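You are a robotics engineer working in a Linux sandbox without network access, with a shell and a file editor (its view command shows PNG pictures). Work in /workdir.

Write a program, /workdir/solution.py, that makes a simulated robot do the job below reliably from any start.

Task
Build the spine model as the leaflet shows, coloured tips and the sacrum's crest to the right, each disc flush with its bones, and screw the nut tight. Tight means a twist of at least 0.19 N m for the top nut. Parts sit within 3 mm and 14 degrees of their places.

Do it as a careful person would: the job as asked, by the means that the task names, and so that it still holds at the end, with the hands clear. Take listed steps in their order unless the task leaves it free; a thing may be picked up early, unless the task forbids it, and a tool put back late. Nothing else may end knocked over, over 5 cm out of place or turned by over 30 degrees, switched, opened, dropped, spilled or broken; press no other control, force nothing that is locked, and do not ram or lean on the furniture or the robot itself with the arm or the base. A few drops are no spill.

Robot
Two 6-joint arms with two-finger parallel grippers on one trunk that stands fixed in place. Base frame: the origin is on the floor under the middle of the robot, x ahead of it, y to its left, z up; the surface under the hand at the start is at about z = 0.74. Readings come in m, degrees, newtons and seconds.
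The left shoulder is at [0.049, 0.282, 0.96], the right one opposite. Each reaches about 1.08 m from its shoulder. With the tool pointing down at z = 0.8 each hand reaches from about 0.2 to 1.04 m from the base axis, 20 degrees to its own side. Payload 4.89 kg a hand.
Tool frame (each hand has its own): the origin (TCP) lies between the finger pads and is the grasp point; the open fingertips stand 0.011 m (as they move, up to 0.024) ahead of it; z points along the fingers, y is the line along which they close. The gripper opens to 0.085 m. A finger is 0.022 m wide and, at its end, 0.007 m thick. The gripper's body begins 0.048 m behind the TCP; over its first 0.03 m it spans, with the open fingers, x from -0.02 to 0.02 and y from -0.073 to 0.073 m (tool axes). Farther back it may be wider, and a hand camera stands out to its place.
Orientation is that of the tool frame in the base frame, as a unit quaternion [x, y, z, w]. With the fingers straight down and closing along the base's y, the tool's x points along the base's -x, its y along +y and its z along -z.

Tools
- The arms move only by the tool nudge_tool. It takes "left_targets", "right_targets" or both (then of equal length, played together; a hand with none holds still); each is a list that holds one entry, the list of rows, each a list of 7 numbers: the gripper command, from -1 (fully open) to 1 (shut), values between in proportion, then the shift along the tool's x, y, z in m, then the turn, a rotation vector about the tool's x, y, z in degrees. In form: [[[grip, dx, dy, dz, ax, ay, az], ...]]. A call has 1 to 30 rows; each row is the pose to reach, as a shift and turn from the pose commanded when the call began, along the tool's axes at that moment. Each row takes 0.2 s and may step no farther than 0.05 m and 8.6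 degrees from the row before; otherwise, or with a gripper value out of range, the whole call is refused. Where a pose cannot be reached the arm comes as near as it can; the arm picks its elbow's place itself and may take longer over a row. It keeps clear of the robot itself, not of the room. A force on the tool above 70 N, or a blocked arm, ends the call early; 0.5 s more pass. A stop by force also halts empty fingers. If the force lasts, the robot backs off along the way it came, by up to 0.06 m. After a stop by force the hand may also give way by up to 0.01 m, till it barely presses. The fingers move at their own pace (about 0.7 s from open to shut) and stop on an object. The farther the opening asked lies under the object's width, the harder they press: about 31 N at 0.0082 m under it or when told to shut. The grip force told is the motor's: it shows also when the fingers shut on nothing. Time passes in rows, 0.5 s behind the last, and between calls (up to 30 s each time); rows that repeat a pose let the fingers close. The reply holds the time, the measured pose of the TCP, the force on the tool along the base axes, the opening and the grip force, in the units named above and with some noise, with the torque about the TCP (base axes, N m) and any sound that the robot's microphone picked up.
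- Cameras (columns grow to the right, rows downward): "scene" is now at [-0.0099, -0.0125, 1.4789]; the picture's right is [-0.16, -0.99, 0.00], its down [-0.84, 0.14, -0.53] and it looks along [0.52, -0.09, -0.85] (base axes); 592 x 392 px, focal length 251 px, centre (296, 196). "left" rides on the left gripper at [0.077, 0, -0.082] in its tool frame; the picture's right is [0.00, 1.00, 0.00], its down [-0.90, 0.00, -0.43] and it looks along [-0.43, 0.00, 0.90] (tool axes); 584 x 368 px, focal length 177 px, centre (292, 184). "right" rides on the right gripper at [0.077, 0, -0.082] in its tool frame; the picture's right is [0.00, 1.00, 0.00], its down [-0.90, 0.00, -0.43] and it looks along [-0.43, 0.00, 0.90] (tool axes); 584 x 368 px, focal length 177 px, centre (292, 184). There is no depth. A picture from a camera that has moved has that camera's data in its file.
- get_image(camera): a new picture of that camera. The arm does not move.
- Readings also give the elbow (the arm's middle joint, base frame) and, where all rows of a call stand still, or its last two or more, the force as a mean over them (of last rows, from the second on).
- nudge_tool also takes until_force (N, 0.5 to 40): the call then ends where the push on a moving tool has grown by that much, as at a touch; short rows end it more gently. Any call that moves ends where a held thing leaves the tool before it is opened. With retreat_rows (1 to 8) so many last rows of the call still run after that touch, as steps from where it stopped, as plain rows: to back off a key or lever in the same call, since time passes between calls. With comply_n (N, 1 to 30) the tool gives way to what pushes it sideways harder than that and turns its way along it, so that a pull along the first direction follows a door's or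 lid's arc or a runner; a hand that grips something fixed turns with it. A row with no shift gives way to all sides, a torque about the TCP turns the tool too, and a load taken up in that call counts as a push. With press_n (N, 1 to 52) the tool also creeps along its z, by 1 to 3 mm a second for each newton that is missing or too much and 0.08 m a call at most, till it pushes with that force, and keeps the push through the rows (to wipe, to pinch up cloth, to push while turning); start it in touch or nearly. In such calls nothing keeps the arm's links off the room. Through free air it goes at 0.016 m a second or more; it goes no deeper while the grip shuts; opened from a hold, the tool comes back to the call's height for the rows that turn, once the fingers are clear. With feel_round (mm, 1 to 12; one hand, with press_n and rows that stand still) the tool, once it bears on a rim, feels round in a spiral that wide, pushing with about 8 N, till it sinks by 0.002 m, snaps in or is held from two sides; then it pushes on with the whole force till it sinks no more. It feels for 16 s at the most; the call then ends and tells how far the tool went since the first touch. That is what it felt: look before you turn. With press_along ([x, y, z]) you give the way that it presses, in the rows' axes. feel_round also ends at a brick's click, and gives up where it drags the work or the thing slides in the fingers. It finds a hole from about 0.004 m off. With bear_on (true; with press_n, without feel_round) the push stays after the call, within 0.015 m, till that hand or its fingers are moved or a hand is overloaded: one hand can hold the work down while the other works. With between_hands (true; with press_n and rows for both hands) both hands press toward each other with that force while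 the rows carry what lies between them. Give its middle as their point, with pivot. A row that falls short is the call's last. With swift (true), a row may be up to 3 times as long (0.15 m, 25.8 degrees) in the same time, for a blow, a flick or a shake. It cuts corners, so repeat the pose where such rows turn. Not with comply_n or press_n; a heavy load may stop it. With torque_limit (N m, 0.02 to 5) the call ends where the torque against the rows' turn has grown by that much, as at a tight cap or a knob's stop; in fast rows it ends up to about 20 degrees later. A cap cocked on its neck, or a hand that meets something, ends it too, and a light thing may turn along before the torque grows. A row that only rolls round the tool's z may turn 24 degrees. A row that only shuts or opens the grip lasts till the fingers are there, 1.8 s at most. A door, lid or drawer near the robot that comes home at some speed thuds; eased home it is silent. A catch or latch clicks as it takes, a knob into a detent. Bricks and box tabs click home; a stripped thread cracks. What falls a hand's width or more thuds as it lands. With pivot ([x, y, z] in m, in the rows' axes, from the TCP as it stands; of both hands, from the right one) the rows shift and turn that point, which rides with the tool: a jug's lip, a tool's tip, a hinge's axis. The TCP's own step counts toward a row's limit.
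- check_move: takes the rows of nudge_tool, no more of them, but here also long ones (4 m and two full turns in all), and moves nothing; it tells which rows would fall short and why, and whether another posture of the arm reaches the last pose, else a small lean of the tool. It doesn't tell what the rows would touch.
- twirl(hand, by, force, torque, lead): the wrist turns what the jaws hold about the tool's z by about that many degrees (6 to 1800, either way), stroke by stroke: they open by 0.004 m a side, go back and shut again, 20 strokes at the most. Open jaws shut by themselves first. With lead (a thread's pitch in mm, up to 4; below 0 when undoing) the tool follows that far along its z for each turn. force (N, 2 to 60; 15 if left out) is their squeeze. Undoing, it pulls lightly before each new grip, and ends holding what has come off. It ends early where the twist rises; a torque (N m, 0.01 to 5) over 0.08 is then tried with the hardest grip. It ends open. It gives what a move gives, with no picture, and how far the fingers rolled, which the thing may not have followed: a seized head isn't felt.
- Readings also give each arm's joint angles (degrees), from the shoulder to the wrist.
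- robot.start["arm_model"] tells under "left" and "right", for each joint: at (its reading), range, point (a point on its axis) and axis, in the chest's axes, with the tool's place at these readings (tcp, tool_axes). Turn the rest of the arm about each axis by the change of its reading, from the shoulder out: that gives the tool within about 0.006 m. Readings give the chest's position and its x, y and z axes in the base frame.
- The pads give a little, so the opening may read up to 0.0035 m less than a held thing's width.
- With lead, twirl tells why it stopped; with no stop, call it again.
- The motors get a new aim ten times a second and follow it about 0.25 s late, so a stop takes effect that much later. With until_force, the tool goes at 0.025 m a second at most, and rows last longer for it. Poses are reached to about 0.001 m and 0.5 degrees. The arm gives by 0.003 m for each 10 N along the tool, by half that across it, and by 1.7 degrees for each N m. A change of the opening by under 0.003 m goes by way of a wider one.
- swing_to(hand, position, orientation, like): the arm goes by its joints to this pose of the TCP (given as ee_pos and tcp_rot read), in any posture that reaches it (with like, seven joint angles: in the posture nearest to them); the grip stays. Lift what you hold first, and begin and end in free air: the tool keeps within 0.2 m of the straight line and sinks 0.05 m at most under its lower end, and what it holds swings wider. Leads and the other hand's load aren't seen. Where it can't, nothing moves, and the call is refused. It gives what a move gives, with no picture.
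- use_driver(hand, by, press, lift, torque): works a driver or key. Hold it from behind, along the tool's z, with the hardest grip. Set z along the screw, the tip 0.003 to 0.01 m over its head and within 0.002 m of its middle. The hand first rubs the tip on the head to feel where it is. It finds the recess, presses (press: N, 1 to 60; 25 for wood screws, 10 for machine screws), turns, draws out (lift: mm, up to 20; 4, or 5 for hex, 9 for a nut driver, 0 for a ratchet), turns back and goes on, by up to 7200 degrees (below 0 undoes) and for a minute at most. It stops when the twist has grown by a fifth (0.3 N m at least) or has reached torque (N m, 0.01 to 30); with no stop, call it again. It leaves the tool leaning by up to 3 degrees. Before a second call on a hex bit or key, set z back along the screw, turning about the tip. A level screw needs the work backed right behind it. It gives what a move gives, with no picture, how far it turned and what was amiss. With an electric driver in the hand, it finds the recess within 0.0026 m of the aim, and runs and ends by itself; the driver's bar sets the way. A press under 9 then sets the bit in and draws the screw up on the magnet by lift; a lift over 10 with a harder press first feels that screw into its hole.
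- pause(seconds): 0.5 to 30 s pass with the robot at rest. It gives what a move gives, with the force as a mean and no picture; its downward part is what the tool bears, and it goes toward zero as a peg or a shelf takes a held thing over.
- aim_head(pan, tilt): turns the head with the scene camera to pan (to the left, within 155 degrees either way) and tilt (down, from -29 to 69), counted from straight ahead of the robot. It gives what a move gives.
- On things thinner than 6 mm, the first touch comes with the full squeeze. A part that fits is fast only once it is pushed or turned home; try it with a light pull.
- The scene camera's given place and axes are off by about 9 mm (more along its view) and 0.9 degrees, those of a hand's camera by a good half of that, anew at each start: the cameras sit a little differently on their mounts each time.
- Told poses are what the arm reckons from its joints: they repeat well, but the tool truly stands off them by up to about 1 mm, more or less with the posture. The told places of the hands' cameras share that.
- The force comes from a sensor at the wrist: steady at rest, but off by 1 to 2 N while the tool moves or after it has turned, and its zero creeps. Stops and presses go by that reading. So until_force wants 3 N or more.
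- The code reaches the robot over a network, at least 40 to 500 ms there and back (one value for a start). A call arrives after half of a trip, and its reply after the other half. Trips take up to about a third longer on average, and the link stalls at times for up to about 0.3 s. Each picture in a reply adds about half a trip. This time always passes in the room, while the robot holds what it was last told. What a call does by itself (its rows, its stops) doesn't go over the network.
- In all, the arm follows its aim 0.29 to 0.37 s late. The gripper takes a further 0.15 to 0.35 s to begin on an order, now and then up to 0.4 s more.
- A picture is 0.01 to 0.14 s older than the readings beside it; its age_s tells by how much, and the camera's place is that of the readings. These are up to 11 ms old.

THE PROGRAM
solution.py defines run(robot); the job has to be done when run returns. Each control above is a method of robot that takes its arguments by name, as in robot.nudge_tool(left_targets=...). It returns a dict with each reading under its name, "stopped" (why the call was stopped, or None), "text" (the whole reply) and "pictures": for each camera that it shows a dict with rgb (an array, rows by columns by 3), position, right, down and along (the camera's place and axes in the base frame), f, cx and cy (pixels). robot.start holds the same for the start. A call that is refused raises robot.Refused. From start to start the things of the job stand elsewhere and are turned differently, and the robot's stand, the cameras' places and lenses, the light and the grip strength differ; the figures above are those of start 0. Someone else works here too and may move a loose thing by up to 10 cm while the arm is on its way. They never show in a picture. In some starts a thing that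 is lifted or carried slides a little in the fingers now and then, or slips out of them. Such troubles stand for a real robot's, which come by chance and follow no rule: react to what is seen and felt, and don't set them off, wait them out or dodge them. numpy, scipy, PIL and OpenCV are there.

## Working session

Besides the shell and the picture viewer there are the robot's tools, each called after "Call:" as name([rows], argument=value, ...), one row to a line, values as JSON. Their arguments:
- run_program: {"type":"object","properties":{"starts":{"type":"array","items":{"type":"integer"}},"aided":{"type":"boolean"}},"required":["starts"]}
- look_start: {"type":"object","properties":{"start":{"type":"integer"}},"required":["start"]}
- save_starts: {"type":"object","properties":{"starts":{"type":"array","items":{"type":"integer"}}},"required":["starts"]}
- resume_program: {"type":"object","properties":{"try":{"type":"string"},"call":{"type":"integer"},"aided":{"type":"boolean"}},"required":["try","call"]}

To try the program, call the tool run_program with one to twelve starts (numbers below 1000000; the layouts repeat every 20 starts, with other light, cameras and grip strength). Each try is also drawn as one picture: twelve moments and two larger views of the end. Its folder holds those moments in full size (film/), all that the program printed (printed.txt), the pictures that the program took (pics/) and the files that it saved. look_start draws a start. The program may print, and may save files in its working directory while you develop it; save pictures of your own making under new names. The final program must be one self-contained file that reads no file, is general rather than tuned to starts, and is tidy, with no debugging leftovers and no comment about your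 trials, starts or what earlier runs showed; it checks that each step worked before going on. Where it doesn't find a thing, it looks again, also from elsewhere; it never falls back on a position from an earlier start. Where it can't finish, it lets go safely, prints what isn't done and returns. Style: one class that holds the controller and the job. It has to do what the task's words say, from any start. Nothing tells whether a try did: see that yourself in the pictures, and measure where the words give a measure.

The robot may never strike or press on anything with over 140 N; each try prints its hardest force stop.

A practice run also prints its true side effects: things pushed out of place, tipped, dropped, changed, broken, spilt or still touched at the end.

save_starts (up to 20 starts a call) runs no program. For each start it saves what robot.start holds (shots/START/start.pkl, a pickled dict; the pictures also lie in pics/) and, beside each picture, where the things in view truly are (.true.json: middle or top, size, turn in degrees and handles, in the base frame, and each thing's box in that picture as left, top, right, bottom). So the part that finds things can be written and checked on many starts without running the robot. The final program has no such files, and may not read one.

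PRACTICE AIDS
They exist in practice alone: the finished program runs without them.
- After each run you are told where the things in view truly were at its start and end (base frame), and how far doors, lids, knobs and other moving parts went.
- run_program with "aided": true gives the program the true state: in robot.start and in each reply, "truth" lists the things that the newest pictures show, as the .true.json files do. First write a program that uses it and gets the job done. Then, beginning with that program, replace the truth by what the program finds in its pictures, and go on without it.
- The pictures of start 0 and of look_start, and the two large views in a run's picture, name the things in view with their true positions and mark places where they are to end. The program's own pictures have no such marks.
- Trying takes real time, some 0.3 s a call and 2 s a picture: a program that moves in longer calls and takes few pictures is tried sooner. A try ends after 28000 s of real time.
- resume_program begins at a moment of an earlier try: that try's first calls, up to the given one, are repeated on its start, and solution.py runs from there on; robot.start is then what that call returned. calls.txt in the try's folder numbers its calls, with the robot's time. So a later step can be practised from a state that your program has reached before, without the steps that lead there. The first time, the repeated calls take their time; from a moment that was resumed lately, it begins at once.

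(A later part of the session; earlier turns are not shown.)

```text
   got 46.0 [-34.0, -32.8, 0.0, 143.4, 102.2, 77.8, -124.7]
travel to [-34.   8.   0. 122. 112.  66.  52.]
   got 52.0 [-34.1, 7.8, 0.0, 122.1, 111.7, 65.4, 51.7]
real 1797976995.5672848 1797977054.0815747

start 11: the program ran to its end; ended at 55 s after 27 calls; force stops 0; side effects: none; picture: runs/008_start11/film.png
truly, at the start (base frame, m): model sacrum middle [0.603, 0.133, 0.779], turned 39.0 degrees; spinal disc middle [0.37, 0.15, 0.754], turned -120.0 degrees; red-tipped vertebra middle [0.375, -0.212, 0.764], turned -90.0 degrees; spinal disc middle [0.515, -0.11, 0.754], turned -100.0 degrees; orange-tipped vertebra middle [0.404, 0.281, 0.764], turned -117.0 degrees; spinal disc middle [0.393, -0.129, 0.754], turned 59.0 degrees; yellow-tipped vertebra middle [0.605, -0.258, 0.764], turned -144.0 degrees; spinal disc middle [0.48, 0.137, 0.754], turned -98.0 degrees; green-tipped vertebra middle [0.316, 0.045, 0.766], turned -59.0 degrees; spinal disc middle [0.547, 0.254, 0.754], turned 96.0 degrees; blue-tipped vertebra middle [0.482, -0.202, 0.764], turned 165.0 degrees; top nut middle [0.596, -0.081, 0.756], turned 125.0 degrees; idler gear middle [0.595, -0.36, 0.75], turned -90.0 degrees; kneading disc middle [0.488, -0.375, 0.751], turned -90.0 degrees; drive gear middle [0.6, -0.45, 0.761], turned -90.0 degrees; spine leaflet middle [0.829, -0.008, 0.873], turned -96.0 degrees
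truly, at the end (base frame, m): model sacrum middle [0.603, 0.133, 0.779], turned 39.0 degrees; spinal disc middle [0.37, 0.15, 0.754], turned -120.0 degrees; red-tipped vertebra middle [0.375, -0.212, 0.764], turned -90.0 degrees; spinal disc middle [0.515, -0.11, 0.754], turned -100.0 degrees; orange-tipped vertebra middle [0.404, 0.281, 0.764], turned -117.0 degrees; spinal disc middle [0.393, -0.129, 0.754], turned 59.0 degrees; yellow-tipped vertebra middle [0.605, -0.258, 0.764], turned -144.0 degrees; spinal disc middle [0.48, 0.137, 0.754], turned -98.0 degrees; green-tipped vertebra middle [0.316, 0.045, 0.766], turned -59.0 degrees; spinal disc middle [0.547, 0.254, 0.754], turned 96.0 degrees; blue-tipped vertebra middle [0.482, -0.202, 0.764], turned 165.0 degrees; top nut middle [0.596, -0.081, 0.756], turned 125.0 degrees; idler gear middle [0.595, -0.36, 0.75], turned -90.0 degrees; kneading disc middle [0.488, -0.375, 0.751], turned -90.0 degrees; drive gear middle [0.6, -0.45, 0.761], turned -90.0 degrees; kneading disc middle [0.37, -0.375, 0.751], turned -90.0 degrees
size': [0.033, 0.046, 0.01], 'yaw': -100.0, 'tilt': 0, 'foot_top_z': [0.749, 0.759]}, {'name': 'orange-tipped vertebra', 'centre': [0.404, 0.281, 0.764], 'size': [0.08, 0.089, 0.031], 'yaw': -117.0, 'tilt': 0, 'foot_top_z': [0.749, 0.78]}, {'name': 'spinal disc', 'centre': [0.393, -0.129, 0.754], 'size': [0.033, 0.046, 0.01], 'yaw': 59.0, 'tilt': 0, 'foot_top_z': [0.749, 0.759]}, {'name': 'yellow-tipped vertebra', 'centre': [0.605, -0.258, 0.764], 'size': [0.08, 0.097, 0.031], 'yaw': -144.0, 'tilt': 0, 'foot_top_z': [0.749, 0.78]}, {'name': 'spinal disc', 'centre': [0.48, 0.137, 0.754], 'size': [0.033, 0.046, 0.01], 'yaw': -98.0, 'tilt': 0, 'foot_top_z': [0.749, 0.759]}, {'name': 'green-tipped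 vertebra', 'centre': [0.316, 0.045, 0.766], 'size': [0.079, 0.085, 0.031], 'yaw': -59.0, 'tilt': 20, 'foot_top_z': [0.732, 0.8]}, {'name': 'spinal disc', 'centre': [0.547, 0.254, 0.754], 'size': [0.033, 0.046, 0.01], 'yaw': 96.0, 'tilt': 0, 'foot_top_z': [0.749, 0.759]}, {'name': 'blue-tipped vertebra', 'centre': [0.482, -0.202, 0.764], 'size': [0.077, 0.077, 0.031], 'yaw': 165.0, 'tilt': 0, 'foot_top_z': [0.749, 0.78]}, {'name': 'top nut', 'centre': [0.596, -0.081, 0.756], 'size': [0.026, 0.026, 0.015], 'yaw': 125.0, 'tilt': 0, 'foot_top_z': [0.749, 0.764]}, {'name': 'machine housing', 'centre': [0.461, -0.56, 0.765], 'size': [0.22, 0.15, 0.05], 'yaw': -90.0, 'tilt': 0, 'foot_top_z': [0.74, 0.79]}, {'name': 'massage knob', 'centre': [0.341, -0.53, 0.753], 'size': [0.029, 0.029, 0.027], 'yaw': 90.0, 'tilt': 0, 'foot_top_z': [0.74, 0.767]}, {'name': 'rod stand', 'centre': [0.465, 0.025, 0.884], 'size': [0.15, 0.11, 0.27], 'yaw': -90.0, 'tilt': 0, 'foot_top_z': [0.749, 1.019]}, {'name': 'massage knob', 'centre': [0.341, -0.59, 0.753], 'size': [0.029, 0.029, 0.027], 'yaw': 90.0, 'tilt': 0, 'foot_top_z': [0.74, 0.767]}], 'pictures': {}}
travel to [-37. -14.   0. 106.  92.  90. -37.]
   got 34.2 [-37.3, -14.1, 0.0, 105.6, 91.7, 90.2, -37.3]
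travel to [19. 16.  0. 79. 84. 86. 18.]
   got 38.3 [18.6, 16.3, 0.0, 79.2, 84.1, 86.3, 18.5]
travel to [16. 33.  0. 81. 99. 86. 16.]
   got 40.6 [16.1, 32.9, 0.0, 80.9, 99.3, 85.6, 15.6]
travel to [ 24.   9.   0. 118. 126.  90.  24.]
   got 42.9 [24.4, 8.5, 0.0, 117.9, 126.5, 90.3, 24.2]
travel to [  2. -14.   0. 136. 123.  75. -88.]
   got 48.0 [1.4, -13.9, 0.0, 136.3, 122.7, 74.6, -88.5]
travel to [-13.  13.   0. 119. 125.  61.  75.]
   got 54.4 [-12.7, 13.1, 0.0, 118.8, 124.6, 61.0, 75.5]
real 1797977056.3952138 1797977110.5192282

start 13: the program ran to its end; ended at 51 s after 27 calls; force stops 0; side effects: none; picture: runs/008_start13/film.png
truly, at the start (base frame, m): model sacrum middle [0.588, 0.035, 0.779], turned 82.0 degrees; spinal disc middle [0.394, 0.047, 0.754], turned -66.0 degrees; red-tipped vertebra middle [0.379, -0.348, 0.764], turned -87.0 degrees; spinal disc middle [0.51, -0.252, 0.754], turned -124.0 degrees; orange-tipped vertebra middle [0.485, 0.161, 0.764], turned -90.0 degrees; spinal disc middle [0.418, -0.225, 0.754], turned -44.0 degrees; yellow-tipped vertebra middle [0.585, -0.355, 0.764], turned -87.0 degrees; spinal disc middle [0.484, 0.073, 0.754], turned -90.0 degrees; green-tipped vertebra middle [0.367, 0.207, 0.764], turned 147.0 degrees; spinal disc middle [0.583, 0.139, 0.754], turned -7.0 degrees; blue-tipped vertebra middle [0.327, -0.18, 0.764], turned -169.0 degrees; top nut middle [0.579, -0.109, 0.756], turned 3.0 degrees; idler gear middle [0.595, -0.46, 0.75], turned -90.0 degrees; drive gear middle [0.6, -0.55, 0.761], turned -90.0 degrees; kneading disc middle [0.488, -0.475, 0.751], turned -90.0 degrees; gear motor middle [0.59, -0.64, 0.76], turned -90.0 degrees
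truly, at the end (base frame, m): model sacrum middle [0.588, 0.035, 0.779], turned 82.0 degrees; spinal disc middle [0.394, 0.047, 0.754], turned -66.0 degrees; red-tipped vertebra middle [0.379, -0.348, 0.764], turned -87.0 degrees; spinal disc middle [0.51, -0.252, 0.754], turned -124.0 degrees; orange-tipped vertebra middle [0.485, 0.161, 0.764], turned -90.0 degrees; spinal disc middle [0.418, -0.225, 0.754], turned -44.0 degrees; yellow-tipped vertebra middle [0.585, -0.355, 0.764], turned -87.0 degrees; spinal disc middle [0.484, 0.073, 0.754], turned -90.0 degrees; green-tipped vertebra middle [0.367, 0.207, 0.764], turned 147.0 degrees; spinal disc middle [0.583, 0.139, 0.754], turned -7.0 degrees; blue-tipped vertebra middle [0.327, -0.18, 0.764], turned -169.0 degrees; top nut middle [0.579, -0.109, 0.756], turned 3.0 degrees; idler gear middle [0.595, -0.46, 0.75], turned -90.0 degrees; kneading disc middle [0.488, -0.475, 0.751], turned -90.0 degrees; drive gear middle [0.6, -0.55, 0.761], turned -90.0 degrees; kneading disc middle [0.37, -0.475, 0.751], turned -90.0 degrees
3, 0.046, 0.01], 'yaw': -124.0, 'tilt': 0, 'foot_top_z': [0.749, 0.759]}, {'name': 'orange-tipped vertebra', 'centre': [0.485, 0.161, 0.764], 'size': [0.08, 0.089, 0.031], 'yaw': -90.0, 'tilt': 0, 'foot_top_z': [0.749, 0.78]}, {'name': 'spinal disc', 'centre': [0.418, -0.225, 0.754], 'size': [0.033, 0.046, 0.01], 'yaw': -44.0, 'tilt': 0, 'foot_top_z': [0.749, 0.759]}, {'name': 'yellow-tipped vertebra', 'centre': [0.585, -0.355, 0.764], 'size': [0.08, 0.097, 0.031], 'yaw': -87.0, 'tilt': 0, 'foot_top_z': [0.749, 0.78]}, {'name': 'spinal disc', 'centre': [0.484, 0.073, 0.754], 'size': [0.033, 0.046, 0.01], 'yaw': -90.0, 'tilt': 0, 'foot_top_z': [0.749, 0.759]}, {'name': 'green-tipped vertebra',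 'centre': [0.367, 0.207, 0.764], 'size': [0.079, 0.085, 0.031], 'yaw': 147.0, 'tilt': 0, 'foot_top_z': [0.749, 0.78]}, {'name': 'spinal disc', 'centre': [0.583, 0.139, 0.754], 'size': [0.033, 0.046, 0.01], 'yaw': -7.0, 'tilt': 0, 'foot_top_z': [0.749, 0.759]}, {'name': 'blue-tipped vertebra', 'centre': [0.327, -0.18, 0.764], 'size': [0.077, 0.077, 0.031], 'yaw': -169.0, 'tilt': 0, 'foot_top_z': [0.749, 0.78]}, {'name': 'top nut', 'centre': [0.579, -0.109, 0.756], 'size': [0.026, 0.026, 0.015], 'yaw': 3.0, 'tilt': 0, 'foot_top_z': [0.749, 0.764]}, {'name': 'rod stand', 'centre': [0.465, -0.075, 0.884], 'size': [0.15, 0.11, 0.27], 'yaw': -90.0, 'tilt': 0, 'foot_top_z': [0.749, 1.019]}, {'name': 'spine kit board', 'centre': [0.485, -0.075, 0.75], 'size': [0.6, 0.34, 0.021], 'yaw': -90.0, 'tilt': 0, 'foot_top_z': [0.74, 0.761]}, {'name': 'machine housing', 'centre': [0.461, -0.66, 0.765], 'size': [0.22, 0.15, 0.05], 'yaw': -90.0, 'tilt': 0, 'foot_top_z': [0.74, 0.79]}, {'name': 'massage knob', 'centre': [0.341, -0.57, 0.753], 'size': [0.029, 0.029, 0.027], 'yaw': 90.0, 'tilt': 0, 'foot_top_z': [0.74, 0.767]}], 'pictures': {}}
travel to [-37. -14.   0. 106.  92.  90. -37.]
   got 32.5 [-37.7, -14.2, 0.0, 105.7, 91.5, 89.8, -37.5]
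travel to [ 7. 12.  0. 85. 85. 89.  7.]
   got 35.8 [6.6, 11.6, 0.0, 85.1, 84.6, 88.6, 6.6]
travel to [  6.  29.   0.  87. 101.  88.   6.]
   got 37.8 [5.8, 29.4, 0.0, 86.4, 101.1, 88.4, 5.3]
travel to [  9.   2.   0. 125. 127.  90.   9.]
   got 39.9 [9.1, 2.1, 0.0, 124.9, 126.9, 90.1, 9.0]
travel to [ -19.  -17.    0.  136.  115.   76. -110.]
   got 45.0 [-19.0, -16.6, 0.0, 136.5, 115.0, 75.9, -109.3]
travel to [-25.  16.   0. 113. 115.  63.  62.]
   got 51.0 [-24.8, 15.7, 0.0, 113.1, 115.1, 63.0, 61.6]
real 1797977025.6690435 1797977078.4514647

start 14: the program ran to its end; ended at 58 s after 27 calls; force stops 0; side effects: none; picture: runs/008_start14/film.png
truly, at the start (base frame, m): model sacrum middle [0.685, 0.107, 0.779], turned -90.0 degrees; spinal disc middle [0.412, 0.119, 0.753], turned 8.0 degrees; red-tipped vertebra middle [0.439, -0.297, 0.764], turned 66.0 degrees; spinal disc middle [0.615, -0.16, 0.754], turned -100.0 degrees; orange-tipped vertebra middle [0.563, 0.238, 0.764], turned -90.0 degrees; spinal disc middle [0.545, -0.213, 0.754], turned 8.0 degrees; yellow-tipped vertebra middle [0.69, -0.28, 0.764], turned 86.0 degrees; spinal disc middle [0.564, 0.127, 0.754], turned -120.0 degrees; green-tipped vertebra middle [0.436, 0.207, 0.764], turned 9.0 degrees; spinal disc middle [0.708, 0.278, 0.753], turned 123.0 degrees; blue-tipped vertebra middle [0.687, -0.036, 0.764], turned -107.0 degrees; top nut middle [0.68, -0.124, 0.756], turned 86.0 degrees; kneading disc middle [0.47, -0.425, 0.751], turned -90.0 degrees; kneading disc middle [0.588, -0.425, 0.751], turned -90.0 degrees; rod stand middle [0.565, -0.025, 0.884], turned -90.0 degrees; idler gear middle [0.695, -0.41, 0.75], turned -90.0 degrees
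truly, at the end (base frame, m): model sacrum middle [0.685, 0.107, 0.779], turned -90.0 degrees; spinal disc middle [0.412, 0.119, 0.753], turned 8.0 degrees; red-tipped vertebra middle [0.439, -0.297, 0.764], turned 66.0 degrees; spinal disc middle [0.615, -0.16, 0.754], turned -100.0 degrees; orange-tipped vertebra middle [0.563, 0.238, 0.764], turned -90.0 degrees; spinal disc middle [0.545, -0.213, 0.754], turned 8.0 degrees; yellow-tipped vertebra middle [0.69, -0.28, 0.764], turned 86.0 degrees; spinal disc middle [0.564, 0.127, 0.754], turned -120.0 degrees; green-tipped vertebra middle [0.436, 0.207, 0.764], turned 9.0 degrees; spinal disc middle [0.708, 0.278, 0.753], turned 123.0 degrees; blue-tipped vertebra middle [0.687, -0.036, 0.764], turned -107.0 degrees; top nut middle [0.68, -0.124, 0.756], turned 86.0 degrees; idler gear middle [0.695, -0.41, 0.75], turned -90.0 degrees; kneading disc middle [0.588, -0.425, 0.751], turned -90.0 degrees; drive gear middle [0.7, -0.5, 0.761], turned -90.0 degrees; kneading disc middle [0.47, -0.425, 0.751], turned -90.0 degrees
], 'size': [0.033, 0.046, 0.01], 'yaw': -100.0, 'tilt': 0, 'foot_top_z': [0.749, 0.759]}, {'name': 'orange-tipped vertebra', 'centre': [0.563, 0.238, 0.764], 'size': [0.08, 0.089, 0.031], 'yaw': -90.0, 'tilt': 0, 'foot_top_z': [0.749, 0.78]}, {'name': 'spinal disc', 'centre': [0.545, -0.213, 0.754], 'size': [0.033, 0.046, 0.01], 'yaw': 8.0, 'tilt': 0, 'foot_top_z': [0.749, 0.759]}, {'name': 'yellow-tipped vertebra', 'centre': [0.69, -0.28, 0.764], 'size': [0.08, 0.097, 0.031], 'yaw': 86.0, 'tilt': 0, 'foot_top_z': [0.749, 0.78]}, {'name': 'spinal disc', 'centre': [0.564, 0.127, 0.754], 'size': [0.033, 0.046, 0.01], 'yaw': -120.0, 'tilt': 0, 'foot_top_z': [0.749, 0.759]}, {'name': 'green-tipped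 vertebra', 'centre': [0.436, 0.207, 0.764], 'size': [0.079, 0.085, 0.031], 'yaw': 9.0, 'tilt': 0, 'foot_top_z': [0.749, 0.78]}, {'name': 'spinal disc', 'centre': [0.708, 0.278, 0.753], 'size': [0.033, 0.046, 0.01], 'yaw': 123.0, 'tilt': 26, 'foot_top_z': [0.737, 0.769]}, {'name': 'blue-tipped vertebra', 'centre': [0.687, -0.036, 0.764], 'size': [0.077, 0.077, 0.031], 'yaw': -107.0, 'tilt': 0, 'foot_top_z': [0.749, 0.78]}, {'name': 'top nut', 'centre': [0.68, -0.124, 0.756], 'size': [0.026, 0.026, 0.015], 'yaw': 86.0, 'tilt': 0, 'foot_top_z': [0.749, 0.764]}, {'name': 'rod stand', 'centre': [0.565, -0.025, 0.884], 'size': [0.15, 0.11, 0.27], 'yaw': -90.0, 'tilt': 0, 'foot_top_z': [0.749, 1.019]}, {'name': 'massage knob', 'centre': [0.441, -0.58, 0.753], 'size': [0.029, 0.029, 0.027], 'yaw': 90.0, 'tilt': 0, 'foot_top_z': [0.74, 0.767]}, {'name': 'massage knob', 'centre': [0.441, -0.52, 0.753], 'size': [0.029, 0.029, 0.027], 'yaw': 90.0, 'tilt': 0, 'foot_top_z': [0.74, 0.767]}, {'name': 'spine kit board', 'centre': [0.585, -0.025, 0.75], 'size': [0.6, 0.34, 0.021], 'yaw': -90.0, 'tilt': 0, 'foot_top_z': [0.74, 0.761]}], 'pictures': {}}
travel to [-37. -14.   0. 106.  92.  90. -37.]
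   got 35.8 [-37.6, -14.5, 0.0, 106.1, 91.9, 89.8, -37.4]
travel to [10. 25.  0. 67. 80. 88. 10.]
   got 39.6 [10.2, 25.5, 0.0, 66.6, 80.3, 88.1, 10.0]
travel to [ 9. 42.  0. 65. 92. 88.  9.]
   got 42.2 [8.9, 42.2, 0.0, 64.9, 92.1, 87.5, 8.5]
travel to [ 13.  15.   0. 110. 125.  90.  13.]
   got 44.7 [13.1, 14.7, 0.0, 110.0, 124.8, 90.2, 13.2]
travel to [ -8.  -1.   0. 125. 122.  75. -99.]
   got 50.0 [-8.4, -1.4, 0.0, 125.2, 121.5, 74.8, -98.7]
travel to [-17.  25.   0. 101. 116.  61.  71.]
   got 56.5 [-17.0, 25.1, 0.0, 100.6, 116.2, 61.7, 70.6]
real 1797976996.2330317 1797977056.7444167

start 17: the program ran to its end; ended at 53 s after 27 calls; force stops 0; side effects: none; picture: runs/008_start17/film.png
truly, at the start (base frame, m): model sacrum middle [0.662, 0.125, 0.779], turned 144.0 degrees; spinal disc middle [0.373, 0.047, 0.754], turned -149.0 degrees; red-tipped vertebra middle [0.388, -0.231, 0.764], turned -30.0 degrees; spinal disc middle [0.565, -0.11, 0.754], turned -100.0 degrees; orange-tipped vertebra middle [0.535, 0.328, 0.762], turned -121.0 degrees; spinal disc middle [0.465, -0.11, 0.754], turned -80.0 degrees; yellow-tipped vertebra middle [0.656, -0.19, 0.764], turned -179.0 degrees; spinal disc middle [0.515, 0.15, 0.754], turned -60.0 degrees; green-tipped vertebra middle [0.381, 0.198, 0.764], turned 107.0 degrees; spinal disc middle [0.665, 0.278, 0.754], turned 10.0 degrees; blue-tipped vertebra middle [0.522, -0.25, 0.764], turned -161.0 degrees; top nut middle [0.688, -0.072, 0.756], turned 149.0 degrees; rod stand middle [0.515, 0.025, 0.884], turned -90.0 degrees; spine kit board middle [0.535, 0.025, 0.75], turned -90.0 degrees; kneading disc middle [0.538, -0.375, 0.751], turned -90.0 degrees; idler gear middle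 [0.645, -0.36, 0.75], turned -90.0 degrees
truly, at the end (base frame, m): model sacrum middle [0.662, 0.125, 0.779], turned 144.0 degrees; spinal disc middle [0.373, 0.047, 0.754], turned -149.0 degrees; red-tipped vertebra middle [0.388, -0.231, 0.764], turned -30.0 degrees; spinal disc middle [0.565, -0.11, 0.754], turned -100.0 degrees; orange-tipped vertebra middle [0.535, 0.328, 0.762], turned -121.0 degrees; spinal disc middle [0.465, -0.11, 0.754], turned -80.0 degrees; yellow-tipped vertebra middle [0.656, -0.19, 0.764], turned -179.0 degrees; spinal disc middle [0.515, 0.15, 0.754], turned -60.0 degrees; green-tipped vertebra middle [0.381, 0.198, 0.764], turned 107.0 degrees; spinal disc middle [0.665, 0.278, 0.754], turned 10.0 degrees; blue-tipped vertebra middle [0.522, -0.25, 0.764], turned -161.0 degrees; top nut middle [0.688, -0.072, 0.756], turned 149.0 degrees; idler gear middle [0.645, -0.36, 0.75], turned -90.0 degrees; kneading disc middle [0.538, -0.375, 0.751], turned -90.0 degrees; drive gear middle [0.65, -0.45, 0.761], turned -90.0 degrees; gear motor middle [0.64, -0.54, 0.76], turned -90.0 degrees
'size': [0.033, 0.046, 0.01], 'yaw': -100.0, 'tilt': 0, 'foot_top_z': [0.749, 0.759]}, {'name': 'orange-tipped vertebra', 'centre': [0.535, 0.328, 0.762], 'size': [0.08, 0.089, 0.031], 'yaw': -121.0, 'tilt': 9, 'foot_top_z': [0.74, 0.783]}, {'name': 'spinal disc', 'centre': [0.465, -0.11, 0.754], 'size': [0.033, 0.046, 0.01], 'yaw': -80.0, 'tilt': 0, 'foot_top_z': [0.749, 0.759]}, {'name': 'yellow-tipped vertebra', 'centre': [0.656, -0.19, 0.764], 'size': [0.08, 0.097, 0.031], 'yaw': -179.0, 'tilt': 0, 'foot_top_z': [0.749, 0.78]}, {'name': 'spinal disc', 'centre': [0.515, 0.15, 0.754], 'size': [0.033, 0.046, 0.01], 'yaw': -60.0, 'tilt': 0, 'foot_top_z':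 [0.749, 0.759]}, {'name': 'green-tipped vertebra', 'centre': [0.381, 0.198, 0.764], 'size': [0.079, 0.085, 0.031], 'yaw': 107.0, 'tilt': 0, 'foot_top_z': [0.749, 0.78]}, {'name': 'spinal disc', 'centre': [0.665, 0.278, 0.754], 'size': [0.033, 0.046, 0.01], 'yaw': 10.0, 'tilt': 0, 'foot_top_z': [0.749, 0.759]}, {'name': 'blue-tipped vertebra', 'centre': [0.522, -0.25, 0.764], 'size': [0.077, 0.077, 0.031], 'yaw': -161.0, 'tilt': 0, 'foot_top_z': [0.749, 0.78]}, {'name': 'top nut', 'centre': [0.688, -0.072, 0.756], 'size': [0.026, 0.026, 0.015], 'yaw': 149.0, 'tilt': 0, 'foot_top_z': [0.749, 0.764]}, {'name': 'rod stand', 'centre': [0.515, 0.025, 0.884], 'size': [0.15, 0.11, 0.27], 'yaw': -90.0, 'tilt': 0, 'foot_top_z': [0.749, 1.019]}, {'name': 'spine kit board', 'centre': [0.535, 0.025, 0.75], 'size': [0.6, 0.34, 0.021], 'yaw': -90.0, 'tilt': 0, 'foot_top_z': [0.74, 0.761]}, {'name': 'machine housing', 'centre': [0.511, -0.56, 0.765], 'size': [0.22, 0.15, 0.05], 'yaw': -90.0, 'tilt': 0, 'foot_top_z': [0.74, 0.79]}, {'name': 'massage knob', 'centre': [0.391, -0.53, 0.753], 'size': [0.029, 0.029, 0.027], 'yaw': 90.0, 'tilt': 0, 'foot_top_z': [0.74, 0.767]}], 'pictures': {}}
travel to [-37. -14.   0. 106.  92.  90. -37.]
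   got 33.6 [-37.8, -14.3, 0.0, 105.9, 91.6, 89.6, -37.7]
travel to [14. 23.  0. 70. 82. 87. 13.]
   got 37.3 [13.8, 22.7, 0.0, 70.5, 81.7, 87.3, 13.7]
travel to [12. 39.  0. 70. 95. 87. 12.]
   got 39.5 [12.1, 39.3, 0.0, 70.2, 94.8, 86.9, 11.3]
travel to [ 18.  13.   0. 112. 125.  90.  18.]
   got 41.5 [17.7, 13.1, 0.0, 112.0, 125.3, 89.9, 17.8]
travel to [ -4.  -5.   0. 129. 123.  75. -94.]
   got 46.3 [-3.9, -5.3, 0.0, 129.0, 122.4, 74.9, -93.9]
travel to [-15.  21.   0. 107. 120.  61.  73.]
   got 52.3 [-14.5, 21.1, 0.0, 107.2, 120.2, 61.1, 73.1]
real 1797976995.566508 1797977052.8968825

start 18: the program ran to its end; ended at 49 s after 27 calls; force stops 0; side effects: none; picture: runs/008_start18/film.png
truly, at the start (base frame, m): model sacrum middle [0.71, -0.004, 0.779], turned 107.0 degrees; spinal disc middle [0.43, 0.087, 0.754], turned -129.0 degrees; red-tipped vertebra middle [0.431, -0.064, 0.764], turned -11.0 degrees; spinal disc middle [0.646, -0.193, 0.754], turned -125.0 degrees; orange-tipped vertebra middle [0.59, 0.188, 0.764], turned -35.0 degrees; spinal disc middle [0.491, -0.21, 0.754], turned -155.0 degrees; yellow-tipped vertebra middle [0.766, -0.364, 0.764], turned -28.0 degrees; spinal disc middle [0.556, 0.069, 0.754], turned 164.0 degrees; green-tipped vertebra middle [0.447, 0.188, 0.764], turned -156.0 degrees; spinal disc middle [0.742, 0.199, 0.754], turned 89.0 degrees; blue-tipped vertebra middle [0.56, -0.35, 0.764], turned -55.0 degrees; top nut middle [0.711, -0.136, 0.756], turned 23.0 degrees; rod stand middle [0.565, -0.075, 0.884], turned -90.0 degrees; spine kit board middle [0.585, -0.075, 0.75], turned -90.0 degrees; kneading disc middle [0.47, -0.475, 0.751], turned -90.0 degrees; kneading disc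 middle [0.588, -0.475, 0.751], turned -90.0 degrees
truly, at the end (base frame, m): model sacrum middle [0.71, -0.004, 0.779], turned 107.0 degrees; spinal disc middle [0.43, 0.087, 0.754], turned -129.0 degrees; red-tipped vertebra middle [0.431, -0.064, 0.764], turned -11.0 degrees; spinal disc middle [0.646, -0.193, 0.754], turned -125.0 degrees; orange-tipped vertebra middle [0.59, 0.188, 0.764], turned -35.0 degrees; spinal disc middle [0.491, -0.21, 0.754], turned -155.0 degrees; yellow-tipped vertebra middle [0.766, -0.364, 0.764], turned -28.0 degrees; spinal disc middle [0.556, 0.069, 0.754], turned 164.0 degrees; green-tipped vertebra middle [0.447, 0.188, 0.764], turned -156.0 degrees; spinal disc middle [0.742, 0.199, 0.754], turned 89.0 degrees; blue-tipped vertebra middle [0.56, -0.35, 0.764], turned -55.0 degrees; top nut middle [0.711, -0.136, 0.756], turned 23.0 degrees; idler gear middle [0.695, -0.46, 0.75], turned -90.0 degrees; kneading disc middle [0.588, -0.475, 0.751], turned -90.0 degrees; drive gear middle [0.7, -0.55, 0.761], turned -90.0 degrees; kneading disc middle [0.47, -0.475, 0.751], turned -90.0 degrees
e': [0.033, 0.046, 0.01], 'yaw': -125.0, 'tilt': 0, 'foot_top_z': [0.749, 0.759]}, {'name': 'orange-tipped vertebra', 'centre': [0.59, 0.188, 0.764], 'size': [0.08, 0.089, 0.031], 'yaw': -35.0, 'tilt': 0, 'foot_top_z': [0.749, 0.78]}, {'name': 'spinal disc', 'centre': [0.491, -0.21, 0.754], 'size': [0.033, 0.046, 0.01], 'yaw': -155.0, 'tilt': 0, 'foot_top_z': [0.749, 0.759]}, {'name': 'yellow-tipped vertebra', 'centre': [0.766, -0.364, 0.764], 'size': [0.08, 0.097, 0.031], 'yaw': -28.0, 'tilt': 1, 'foot_top_z': [0.748, 0.781]}, {'name': 'spinal disc', 'centre': [0.556, 0.069, 0.754], 'size': [0.033, 0.046, 0.01], 'yaw': 164.0, 'tilt':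 0, 'foot_top_z': [0.749, 0.759]}, {'name': 'green-tipped vertebra', 'centre': [0.447, 0.188, 0.764], 'size': [0.079, 0.085, 0.031], 'yaw': -156.0, 'tilt': 0, 'foot_top_z': [0.749, 0.78]}, {'name': 'spinal disc', 'centre': [0.742, 0.199, 0.754], 'size': [0.033, 0.046, 0.01], 'yaw': 89.0, 'tilt': 0, 'foot_top_z': [0.749, 0.759]}, {'name': 'blue-tipped vertebra', 'centre': [0.56, -0.35, 0.764], 'size': [0.077, 0.077, 0.031], 'yaw': -55.0, 'tilt': 0, 'foot_top_z': [0.749, 0.78]}, {'name': 'top nut', 'centre': [0.711, -0.136, 0.756], 'size': [0.026, 0.026, 0.015], 'yaw': 23.0, 'tilt': 0, 'foot_top_z': [0.749, 0.764]}, {'name': 'spine leaflet', 'centre': [0.886, 0.004, 0.873], 'size': [0.42, 0.193, 0.265], 'yaw': -92.0, 'tilt': 0, 'foot_top_z': [0.74, 1.005]}, {'name': 'massage knob', 'centre': [0.441, -0.57, 0.753], 'size': [0.029, 0.029, 0.027], 'yaw': 90.0, 'tilt': 0, 'foot_top_z': [0.74, 0.767]}, {'name': 'rod stand', 'centre': [0.565, -0.075, 0.884], 'size': [0.15, 0.11, 0.27], 'yaw': -90.0, 'tilt': 0, 'foot_top_z': [0.749, 1.019]}, {'name': 'massage knob', 'centre': [0.441, -0.63, 0.753], 'size': [0.029, 0.029, 0.027], 'yaw': 90.0, 'tilt': 0, 'foot_top_z': [0.74, 0.767]}], 'pictures': {}}
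travel to [-37. -14.   0. 106.  92.  90. -37.]
   got 31.5 [-37.6, -14.0, 0.0, 105.6, 91.5, 89.8, -37.5]
travel to [ 6. 24.  0. 69. 81. 89.  6.]
   got 34.9 [6.2, 24.0, 0.0, 68.6, 80.6, 88.8, 6.1]
travel to [ 6. 41.  0. 67. 93. 89.  5.]
   got 36.7 [5.4, 40.9, 0.0, 67.2, 93.0, 88.4, 5.2]
travel to [  8.  13.   0. 112. 125.  90.   8.]
   got 38.5 [8.2, 13.0, 0.0, 112.3, 125.5, 90.2, 8.3]
travel to [ -14.   -2.    0.  125.  119.   75. -105.]
   got 43.4 [-14.1, -1.6, 0.0, 124.7, 119.2, 75.6, -104.5]
travel to [-21.  26.   0.  99. 113.  62.  66.]
   got 49.2 [-20.8, 26.0, 0.0, 98.5, 112.9, 62.3, 66.1]
real 1797976995.5484433 1797977053.9569697
```

```bash
cd /workdir; grep -h -e real -e STOP runs/*/printed.txt; grep "^{" runs/008*/printed.txt | cut -c1-900
```

```text
real 1797977059.93612 1797977108.2802887
real 1797976995.5672848 1797977054.0815747
real 1797977056.3952138 1797977110.5192282
real 1797977025.6690435 1797977078.4514647
real 1797976996.2330317 1797977056.7444167
real 1797976995.566508 1797977052.8968825
real 1797976995.5484433 1797977053.9569697
real 1797977025.0472994 1797977080.9676182
real 1797977059.5006902 1797977109.1203244
real 1797977058.9329689 1797977111.051976
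real 1797977026.1594148 1797977078.8172271
real 1797977026.0907545 1797977081.3874328
runs/008_start1/printed.txt:{'stopped': None, 'text': "left hand would fall short: row 3, 4 (row 3: the arm would meet the robot's body; short by 0.122 m and 0.0 degrees; no clear posture reaches the last pose from here)", 'left hand would fall short': "row 3, 4 (row 3: the arm would meet the robot's body; short by 0.122 m and 0.0 degrees; no clear posture reaches the last pose from here)", 'truth': [{'name': 'model sacrum', 'centre': [0.755, 0.11, 0.779], 'size': [0.051, 0.1, 0.06], 'yaw': 135.0, 'tilt': 0, 'foot_top_z': [0.749, 0.809]}, {'name': 'spinal disc', 'centre': [0.495, 0.085, 0.754], 'size': [0.033, 0.046, 0.01], 'yaw': 1.0, 'tilt': 0, 'foot_top_z': [0.749, 0.759]}, {'name': 'red-tipped vertebra', 'centre': [0.526, -0.351, 0.764], 'size': [0.081, 0.095, 0.031], 'yaw': 1.0, 'tilt': 0, 'foot_top_z': [0.749, 0.78]}, {'name': 'spinal disc', 'centre': [0.665, -0.21, 0.754], 'size':
runs/008_start10/printed.txt:{'stopped': None, 'text': "left hand would fall short: row 3, 4 (row 3: the arm would meet the robot's body; short by 0.128 m and 0.0 degrees; no clear posture reaches the last pose from here)", 'left hand would fall short': "row 3, 4 (row 3: the arm would meet the robot's body; short by 0.128 m and 0.0 degrees; no clear posture reaches the last pose from here)", 'truth': [{'name': 'model sacrum', 'centre': [0.547, -0.037, 0.779], 'size': [0.051, 0.1, 0.06], 'yaw': 66.0, 'tilt': 0, 'foot_top_z': [0.749, 0.809]}, {'name': 'spinal disc', 'centre': [0.277, -0.022, 0.754], 'size': [0.033, 0.046, 0.01], 'yaw': -56.0, 'tilt': 0, 'foot_top_z': [0.749, 0.759]}, {'name': 'red-tipped vertebra', 'centre': [0.329, -0.389, 0.764], 'size': [0.081, 0.095, 0.031], 'yaw': -19.0, 'tilt': 0, 'foot_top_z':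 [0.749, 0.78]}, {'name': 'spinal disc', 'centre': [0.45, -0.282, 0.754], 
runs/008_start11/printed.txt:{'stopped': None, 'text': "left hand would fall short: row 3, 4 (row 3: the arm would meet the robot's body; short by 0.273 m and 0.0 degrees; no clear posture reaches the last pose from here)", 'left hand would fall short': "row 3, 4 (row 3: the arm would meet the robot's body; short by 0.273 m and 0.0 degrees; no clear posture reaches the last pose from here)", 'truth': [{'name': 'model sacrum', 'centre': [0.603, 0.133, 0.779], 'size': [0.051, 0.1, 0.06], 'yaw': 39.0, 'tilt': 0, 'foot_top_z': [0.749, 0.809]}, {'name': 'spinal disc', 'centre': [0.37, 0.15, 0.754], 'size': [0.033, 0.046, 0.01], 'yaw': -120.0, 'tilt': 0, 'foot_top_z': [0.749, 0.759]}, {'name': 'red-tipped vertebra', 'centre': [0.375, -0.212, 0.764], 'size': [0.081, 0.095, 0.031], 'yaw': -90.0, 'tilt': 0, 'foot_top_z': [0.749, 0.78]}, {'name': 'spinal disc', 'centre': [0.515, -0.11, 0.754], 'si
runs/008_start13/printed.txt:{'stopped': None, 'text': "left hand would fall short: row 3, 4 (row 3: the arm would meet the robot's body; short by 0.145 m and 0.0 degrees; no clear posture reaches the last pose from here)", 'left hand would fall short': "row 3, 4 (row 3: the arm would meet the robot's body; short by 0.145 m and 0.0 degrees; no clear posture reaches the last pose from here)", 'truth': [{'name': 'model sacrum', 'centre': [0.588, 0.035, 0.779], 'size': [0.051, 0.1, 0.06], 'yaw': 82.0, 'tilt': 0, 'foot_top_z': [0.749, 0.809]}, {'name': 'spinal disc', 'centre': [0.394, 0.047, 0.754], 'size': [0.033, 0.046, 0.01], 'yaw': -66.0, 'tilt': 0, 'foot_top_z': [0.749, 0.759]}, {'name': 'red-tipped vertebra', 'centre': [0.379, -0.348, 0.764], 'size': [0.081, 0.095, 0.031], 'yaw': -87.0, 'tilt': 0, 'foot_top_z':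 [0.749, 0.78]}, {'name': 'spinal disc', 'centre': [0.51, -0.252, 0.754], 's
runs/008_start14/printed.txt:{'stopped': None, 'text': "left hand would fall short: row 3, 4 (row 3: the arm would meet the robot's body; short by 0.175 m and 0.0 degrees; no clear posture reaches the last pose from here)", 'left hand would fall short': "row 3, 4 (row 3: the arm would meet the robot's body; short by 0.175 m and 0.0 degrees; no clear posture reaches the last pose from here)", 'truth': [{'name': 'model sacrum', 'centre': [0.685, 0.107, 0.779], 'size': [0.051, 0.1, 0.06], 'yaw': -90.0, 'tilt': 0, 'foot_top_z': [0.749, 0.809]}, {'name': 'spinal disc', 'centre': [0.412, 0.119, 0.753], 'size': [0.033, 0.046, 0.01], 'yaw': 8.0, 'tilt': 33, 'foot_top_z': [0.739, 0.768]}, {'name': 'red-tipped vertebra', 'centre': [0.439, -0.297, 0.764], 'size': [0.081, 0.095, 0.031], 'yaw': 66.0, 'tilt': 0, 'foot_top_z': [0.749, 0.78]}, {'name': 'spinal disc', 'centre': [0.615, -0.16, 0.754], 'si
runs/008_start17/printed.txt:{'stopped': None, 'text': "left hand would fall short: row 3, 4 (row 3: the arm would meet the robot's body; short by 0.223 m and 0.0 degrees; no clear posture reaches the last pose from here)", 'left hand would fall short': "row 3, 4 (row 3: the arm would meet the robot's body; short by 0.223 m and 0.0 degrees; no clear posture reaches the last pose from here)", 'truth': [{'name': 'model sacrum', 'centre': [0.662, 0.125, 0.779], 'size': [0.051, 0.1, 0.06], 'yaw': 144.0, 'tilt': 0, 'foot_top_z': [0.749, 0.809]}, {'name': 'spinal disc', 'centre': [0.373, 0.047, 0.754], 'size': [0.033, 0.046, 0.01], 'yaw': -149.0, 'tilt': 0, 'foot_top_z': [0.749, 0.759]}, {'name': 'red-tipped vertebra', 'centre': [0.388, -0.231, 0.764], 'size': [0.081, 0.095, 0.031], 'yaw': -30.0, 'tilt': 0, 'foot_top_z':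 [0.749, 0.78]}, {'name': 'spinal disc', 'centre': [0.565, -0.11, 0.754], 
runs/008_start18/printed.txt:{'stopped': None, 'text': "left hand would fall short: row 3, 4 (row 3: the arm would meet the robot's body; short by 0.134 m and 0.0 degrees; no clear posture reaches the last pose from here)", 'left hand would fall short': "row 3, 4 (row 3: the arm would meet the robot's body; short by 0.134 m and 0.0 degrees; no clear posture reaches the last pose from here)", 'truth': [{'name': 'model sacrum', 'centre': [0.71, -0.004, 0.779], 'size': [0.051, 0.1, 0.06], 'yaw': 107.0, 'tilt': 0, 'foot_top_z': [0.749, 0.809]}, {'name': 'spinal disc', 'centre': [0.43, 0.087, 0.754], 'size': [0.033, 0.046, 0.01], 'yaw': -129.0, 'tilt': 0, 'foot_top_z': [0.749, 0.759]}, {'name': 'red-tipped vertebra', 'centre': [0.431, -0.064, 0.764], 'size': [0.081, 0.095, 0.031], 'yaw': -11.0, 'tilt': 0, 'foot_top_z': [0.749, 0.78]}, {'name': 'spinal disc', 'centre': [0.646, -0.193, 0.754], 
runs/008_start3/printed.txt:{'stopped': None, 'text': "left hand would fall short: row 3, 4 (row 3: the arm would meet the robot's body; short by 0.203 m and 0.0 degrees; no clear posture reaches the last pose from here)", 'left hand would fall short': "row 3, 4 (row 3: the arm would meet the robot's body; short by 0.203 m and 0.0 degrees; no clear posture reaches the last pose from here)", 'truth': [{'name': 'model sacrum', 'centre': [0.604, 0.082, 0.779], 'size': [0.051, 0.1, 0.06], 'yaw': -136.0, 'tilt': 0, 'foot_top_z': [0.749, 0.809]}, {'name': 'spinal disc', 'centre': [0.386, 0.125, 0.754], 'size': [0.033, 0.046, 0.01], 'yaw': -107.0, 'tilt': 0, 'foot_top_z': [0.749, 0.759]}, {'name': 'red-tipped vertebra', 'centre': [0.342, -0.308, 0.764], 'size': [0.081, 0.095, 0.031], 'yaw': 65.0, 'tilt': 0, 'foot_top_z':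 [0.749, 0.78]}, {'name': 'spinal disc', 'centre': [0.515, -0.16, 0.754], '
runs/008_start4/printed.txt:{'stopped': None, 'text': "left hand would fall short: row 3, 4 (row 3: the arm would meet the robot's body; short by 0.233 m and 0.0 degrees; no clear posture reaches the last pose from here)", 'left hand would fall short': "row 3, 4 (row 3: the arm would meet the robot's body; short by 0.233 m and 0.0 degrees; no clear posture reaches the last pose from here)", 'truth': [{'name': 'model sacrum', 'centre': [0.685, 0.073, 0.779], 'size': [0.051, 0.1, 0.06], 'yaw': -166.0, 'tilt': 0, 'foot_top_z': [0.749, 0.809]}, {'name': 'spinal disc', 'centre': [0.391, 0.133, 0.754], 'size': [0.033, 0.046, 0.01], 'yaw': -151.0, 'tilt': 0, 'foot_top_z': [0.749, 0.759]}, {'name': 'red-tipped vertebra', 'centre': [0.399, -0.235, 0.764], 'size': [0.081, 0.095, 0.031], 'yaw': -64.0, 'tilt': 0, 'foot_top_z': [0.749, 0.78]}, {'name': 'spinal disc', 'centre': [0.555, -0.194, 0.754],
runs/008_start5/printed.txt:{'stopped': None, 'text': "left hand would fall short: row 3, 4 (row 3: the arm would meet the robot's body; short by 0.155 m and 0.0 degrees; no clear posture reaches the last pose from here)", 'left hand would fall short': "row 3, 4 (row 3: the arm would meet the robot's body; short by 0.155 m and 0.0 degrees; no clear posture reaches the last pose from here)", 'truth': [{'name': 'model sacrum', 'centre': [0.612, 0.048, 0.779], 'size': [0.051, 0.1, 0.06], 'yaw': -88.0, 'tilt': 0, 'foot_top_z': [0.749, 0.809]}, {'name': 'spinal disc', 'centre': [0.309, -0.031, 0.752], 'size': [0.033, 0.046, 0.01], 'yaw': 56.0, 'tilt': 20, 'foot_top_z': [0.738, 0.766]}, {'name': 'red-tipped vertebra', 'centre': [0.33, -0.143, 0.764], 'size': [0.081, 0.095, 0.031], 'yaw': -180.0, 'tilt': 0, 'foot_top_z':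 [0.749, 0.78]}, {'name': 'spinal disc', 'centre': [0.515, -0.21, 0.754], '
runs/008_start8/printed.txt:{'stopped': None, 'text': "left hand would fall short: row 3, 4 (row 3: the arm would meet the robot's body; short by 0.248 m and 0.0 degrees; no clear posture reaches the last pose from here)", 'left hand would fall short': "row 3, 4 (row 3: the arm would meet the robot's body; short by 0.248 m and 0.0 degrees; no clear posture reaches the last pose from here)", 'truth': [{'name': 'model sacrum', 'centre': [0.585, 0.157, 0.779], 'size': [0.051, 0.1, 0.06], 'yaw': -90.0, 'tilt': 0, 'foot_top_z': [0.749, 0.809]}, {'name': 'spinal disc', 'centre': [0.338, 0.125, 0.754], 'size': [0.033, 0.046, 0.01], 'yaw': -76.0, 'tilt': 0, 'foot_top_z': [0.749, 0.759]}, {'name': 'red-tipped vertebra', 'centre': [0.358, -0.219, 0.764], 'size': [0.081, 0.095, 0.031], 'yaw': -143.0, 'tilt': 0, 'foot_top_z': [0.749, 0.78]}, {'name': 'spinal disc', 'centre': [0.49, -0.109, 0.754], '
runs/008_start9/printed.txt:{'stopped': None, 'text': "left hand would fall short: row 3, 4 (row 3: the arm would meet the robot's body; short by 0.119 m and 0.0 degrees; no clear posture reaches the last pose from here)", 'left hand would fall short': "row 3, 4 (row 3: the arm would meet the robot's body; short by 0.119 m and 0.0 degrees; no clear posture reaches the last pose from here)", 'truth': [{'name': 'model sacrum', 'centre': [0.612, 0.014, 0.779], 'size': [0.051, 0.1, 0.06], 'yaw': 100.0, 'tilt': 0, 'foot_top_z': [0.749, 0.809]}, {'name': 'spinal disc', 'centre': [0.349, -0.048, 0.754], 'size': [0.033, 0.046, 0.01], 'yaw': 48.0, 'tilt': 0, 'foot_top_z': [0.749, 0.759]}, {'name': 'red-tipped vertebra', 'centre': [0.362, -0.38, 0.764], 'size': [0.081, 0.095, 0.031], 'yaw': 102.0, 'tilt': 0, 'foot_top_z':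 [0.749, 0.78]}, {'name': 'spinal disc', 'centre': [0.484, -0.265, 0.754], 's
```

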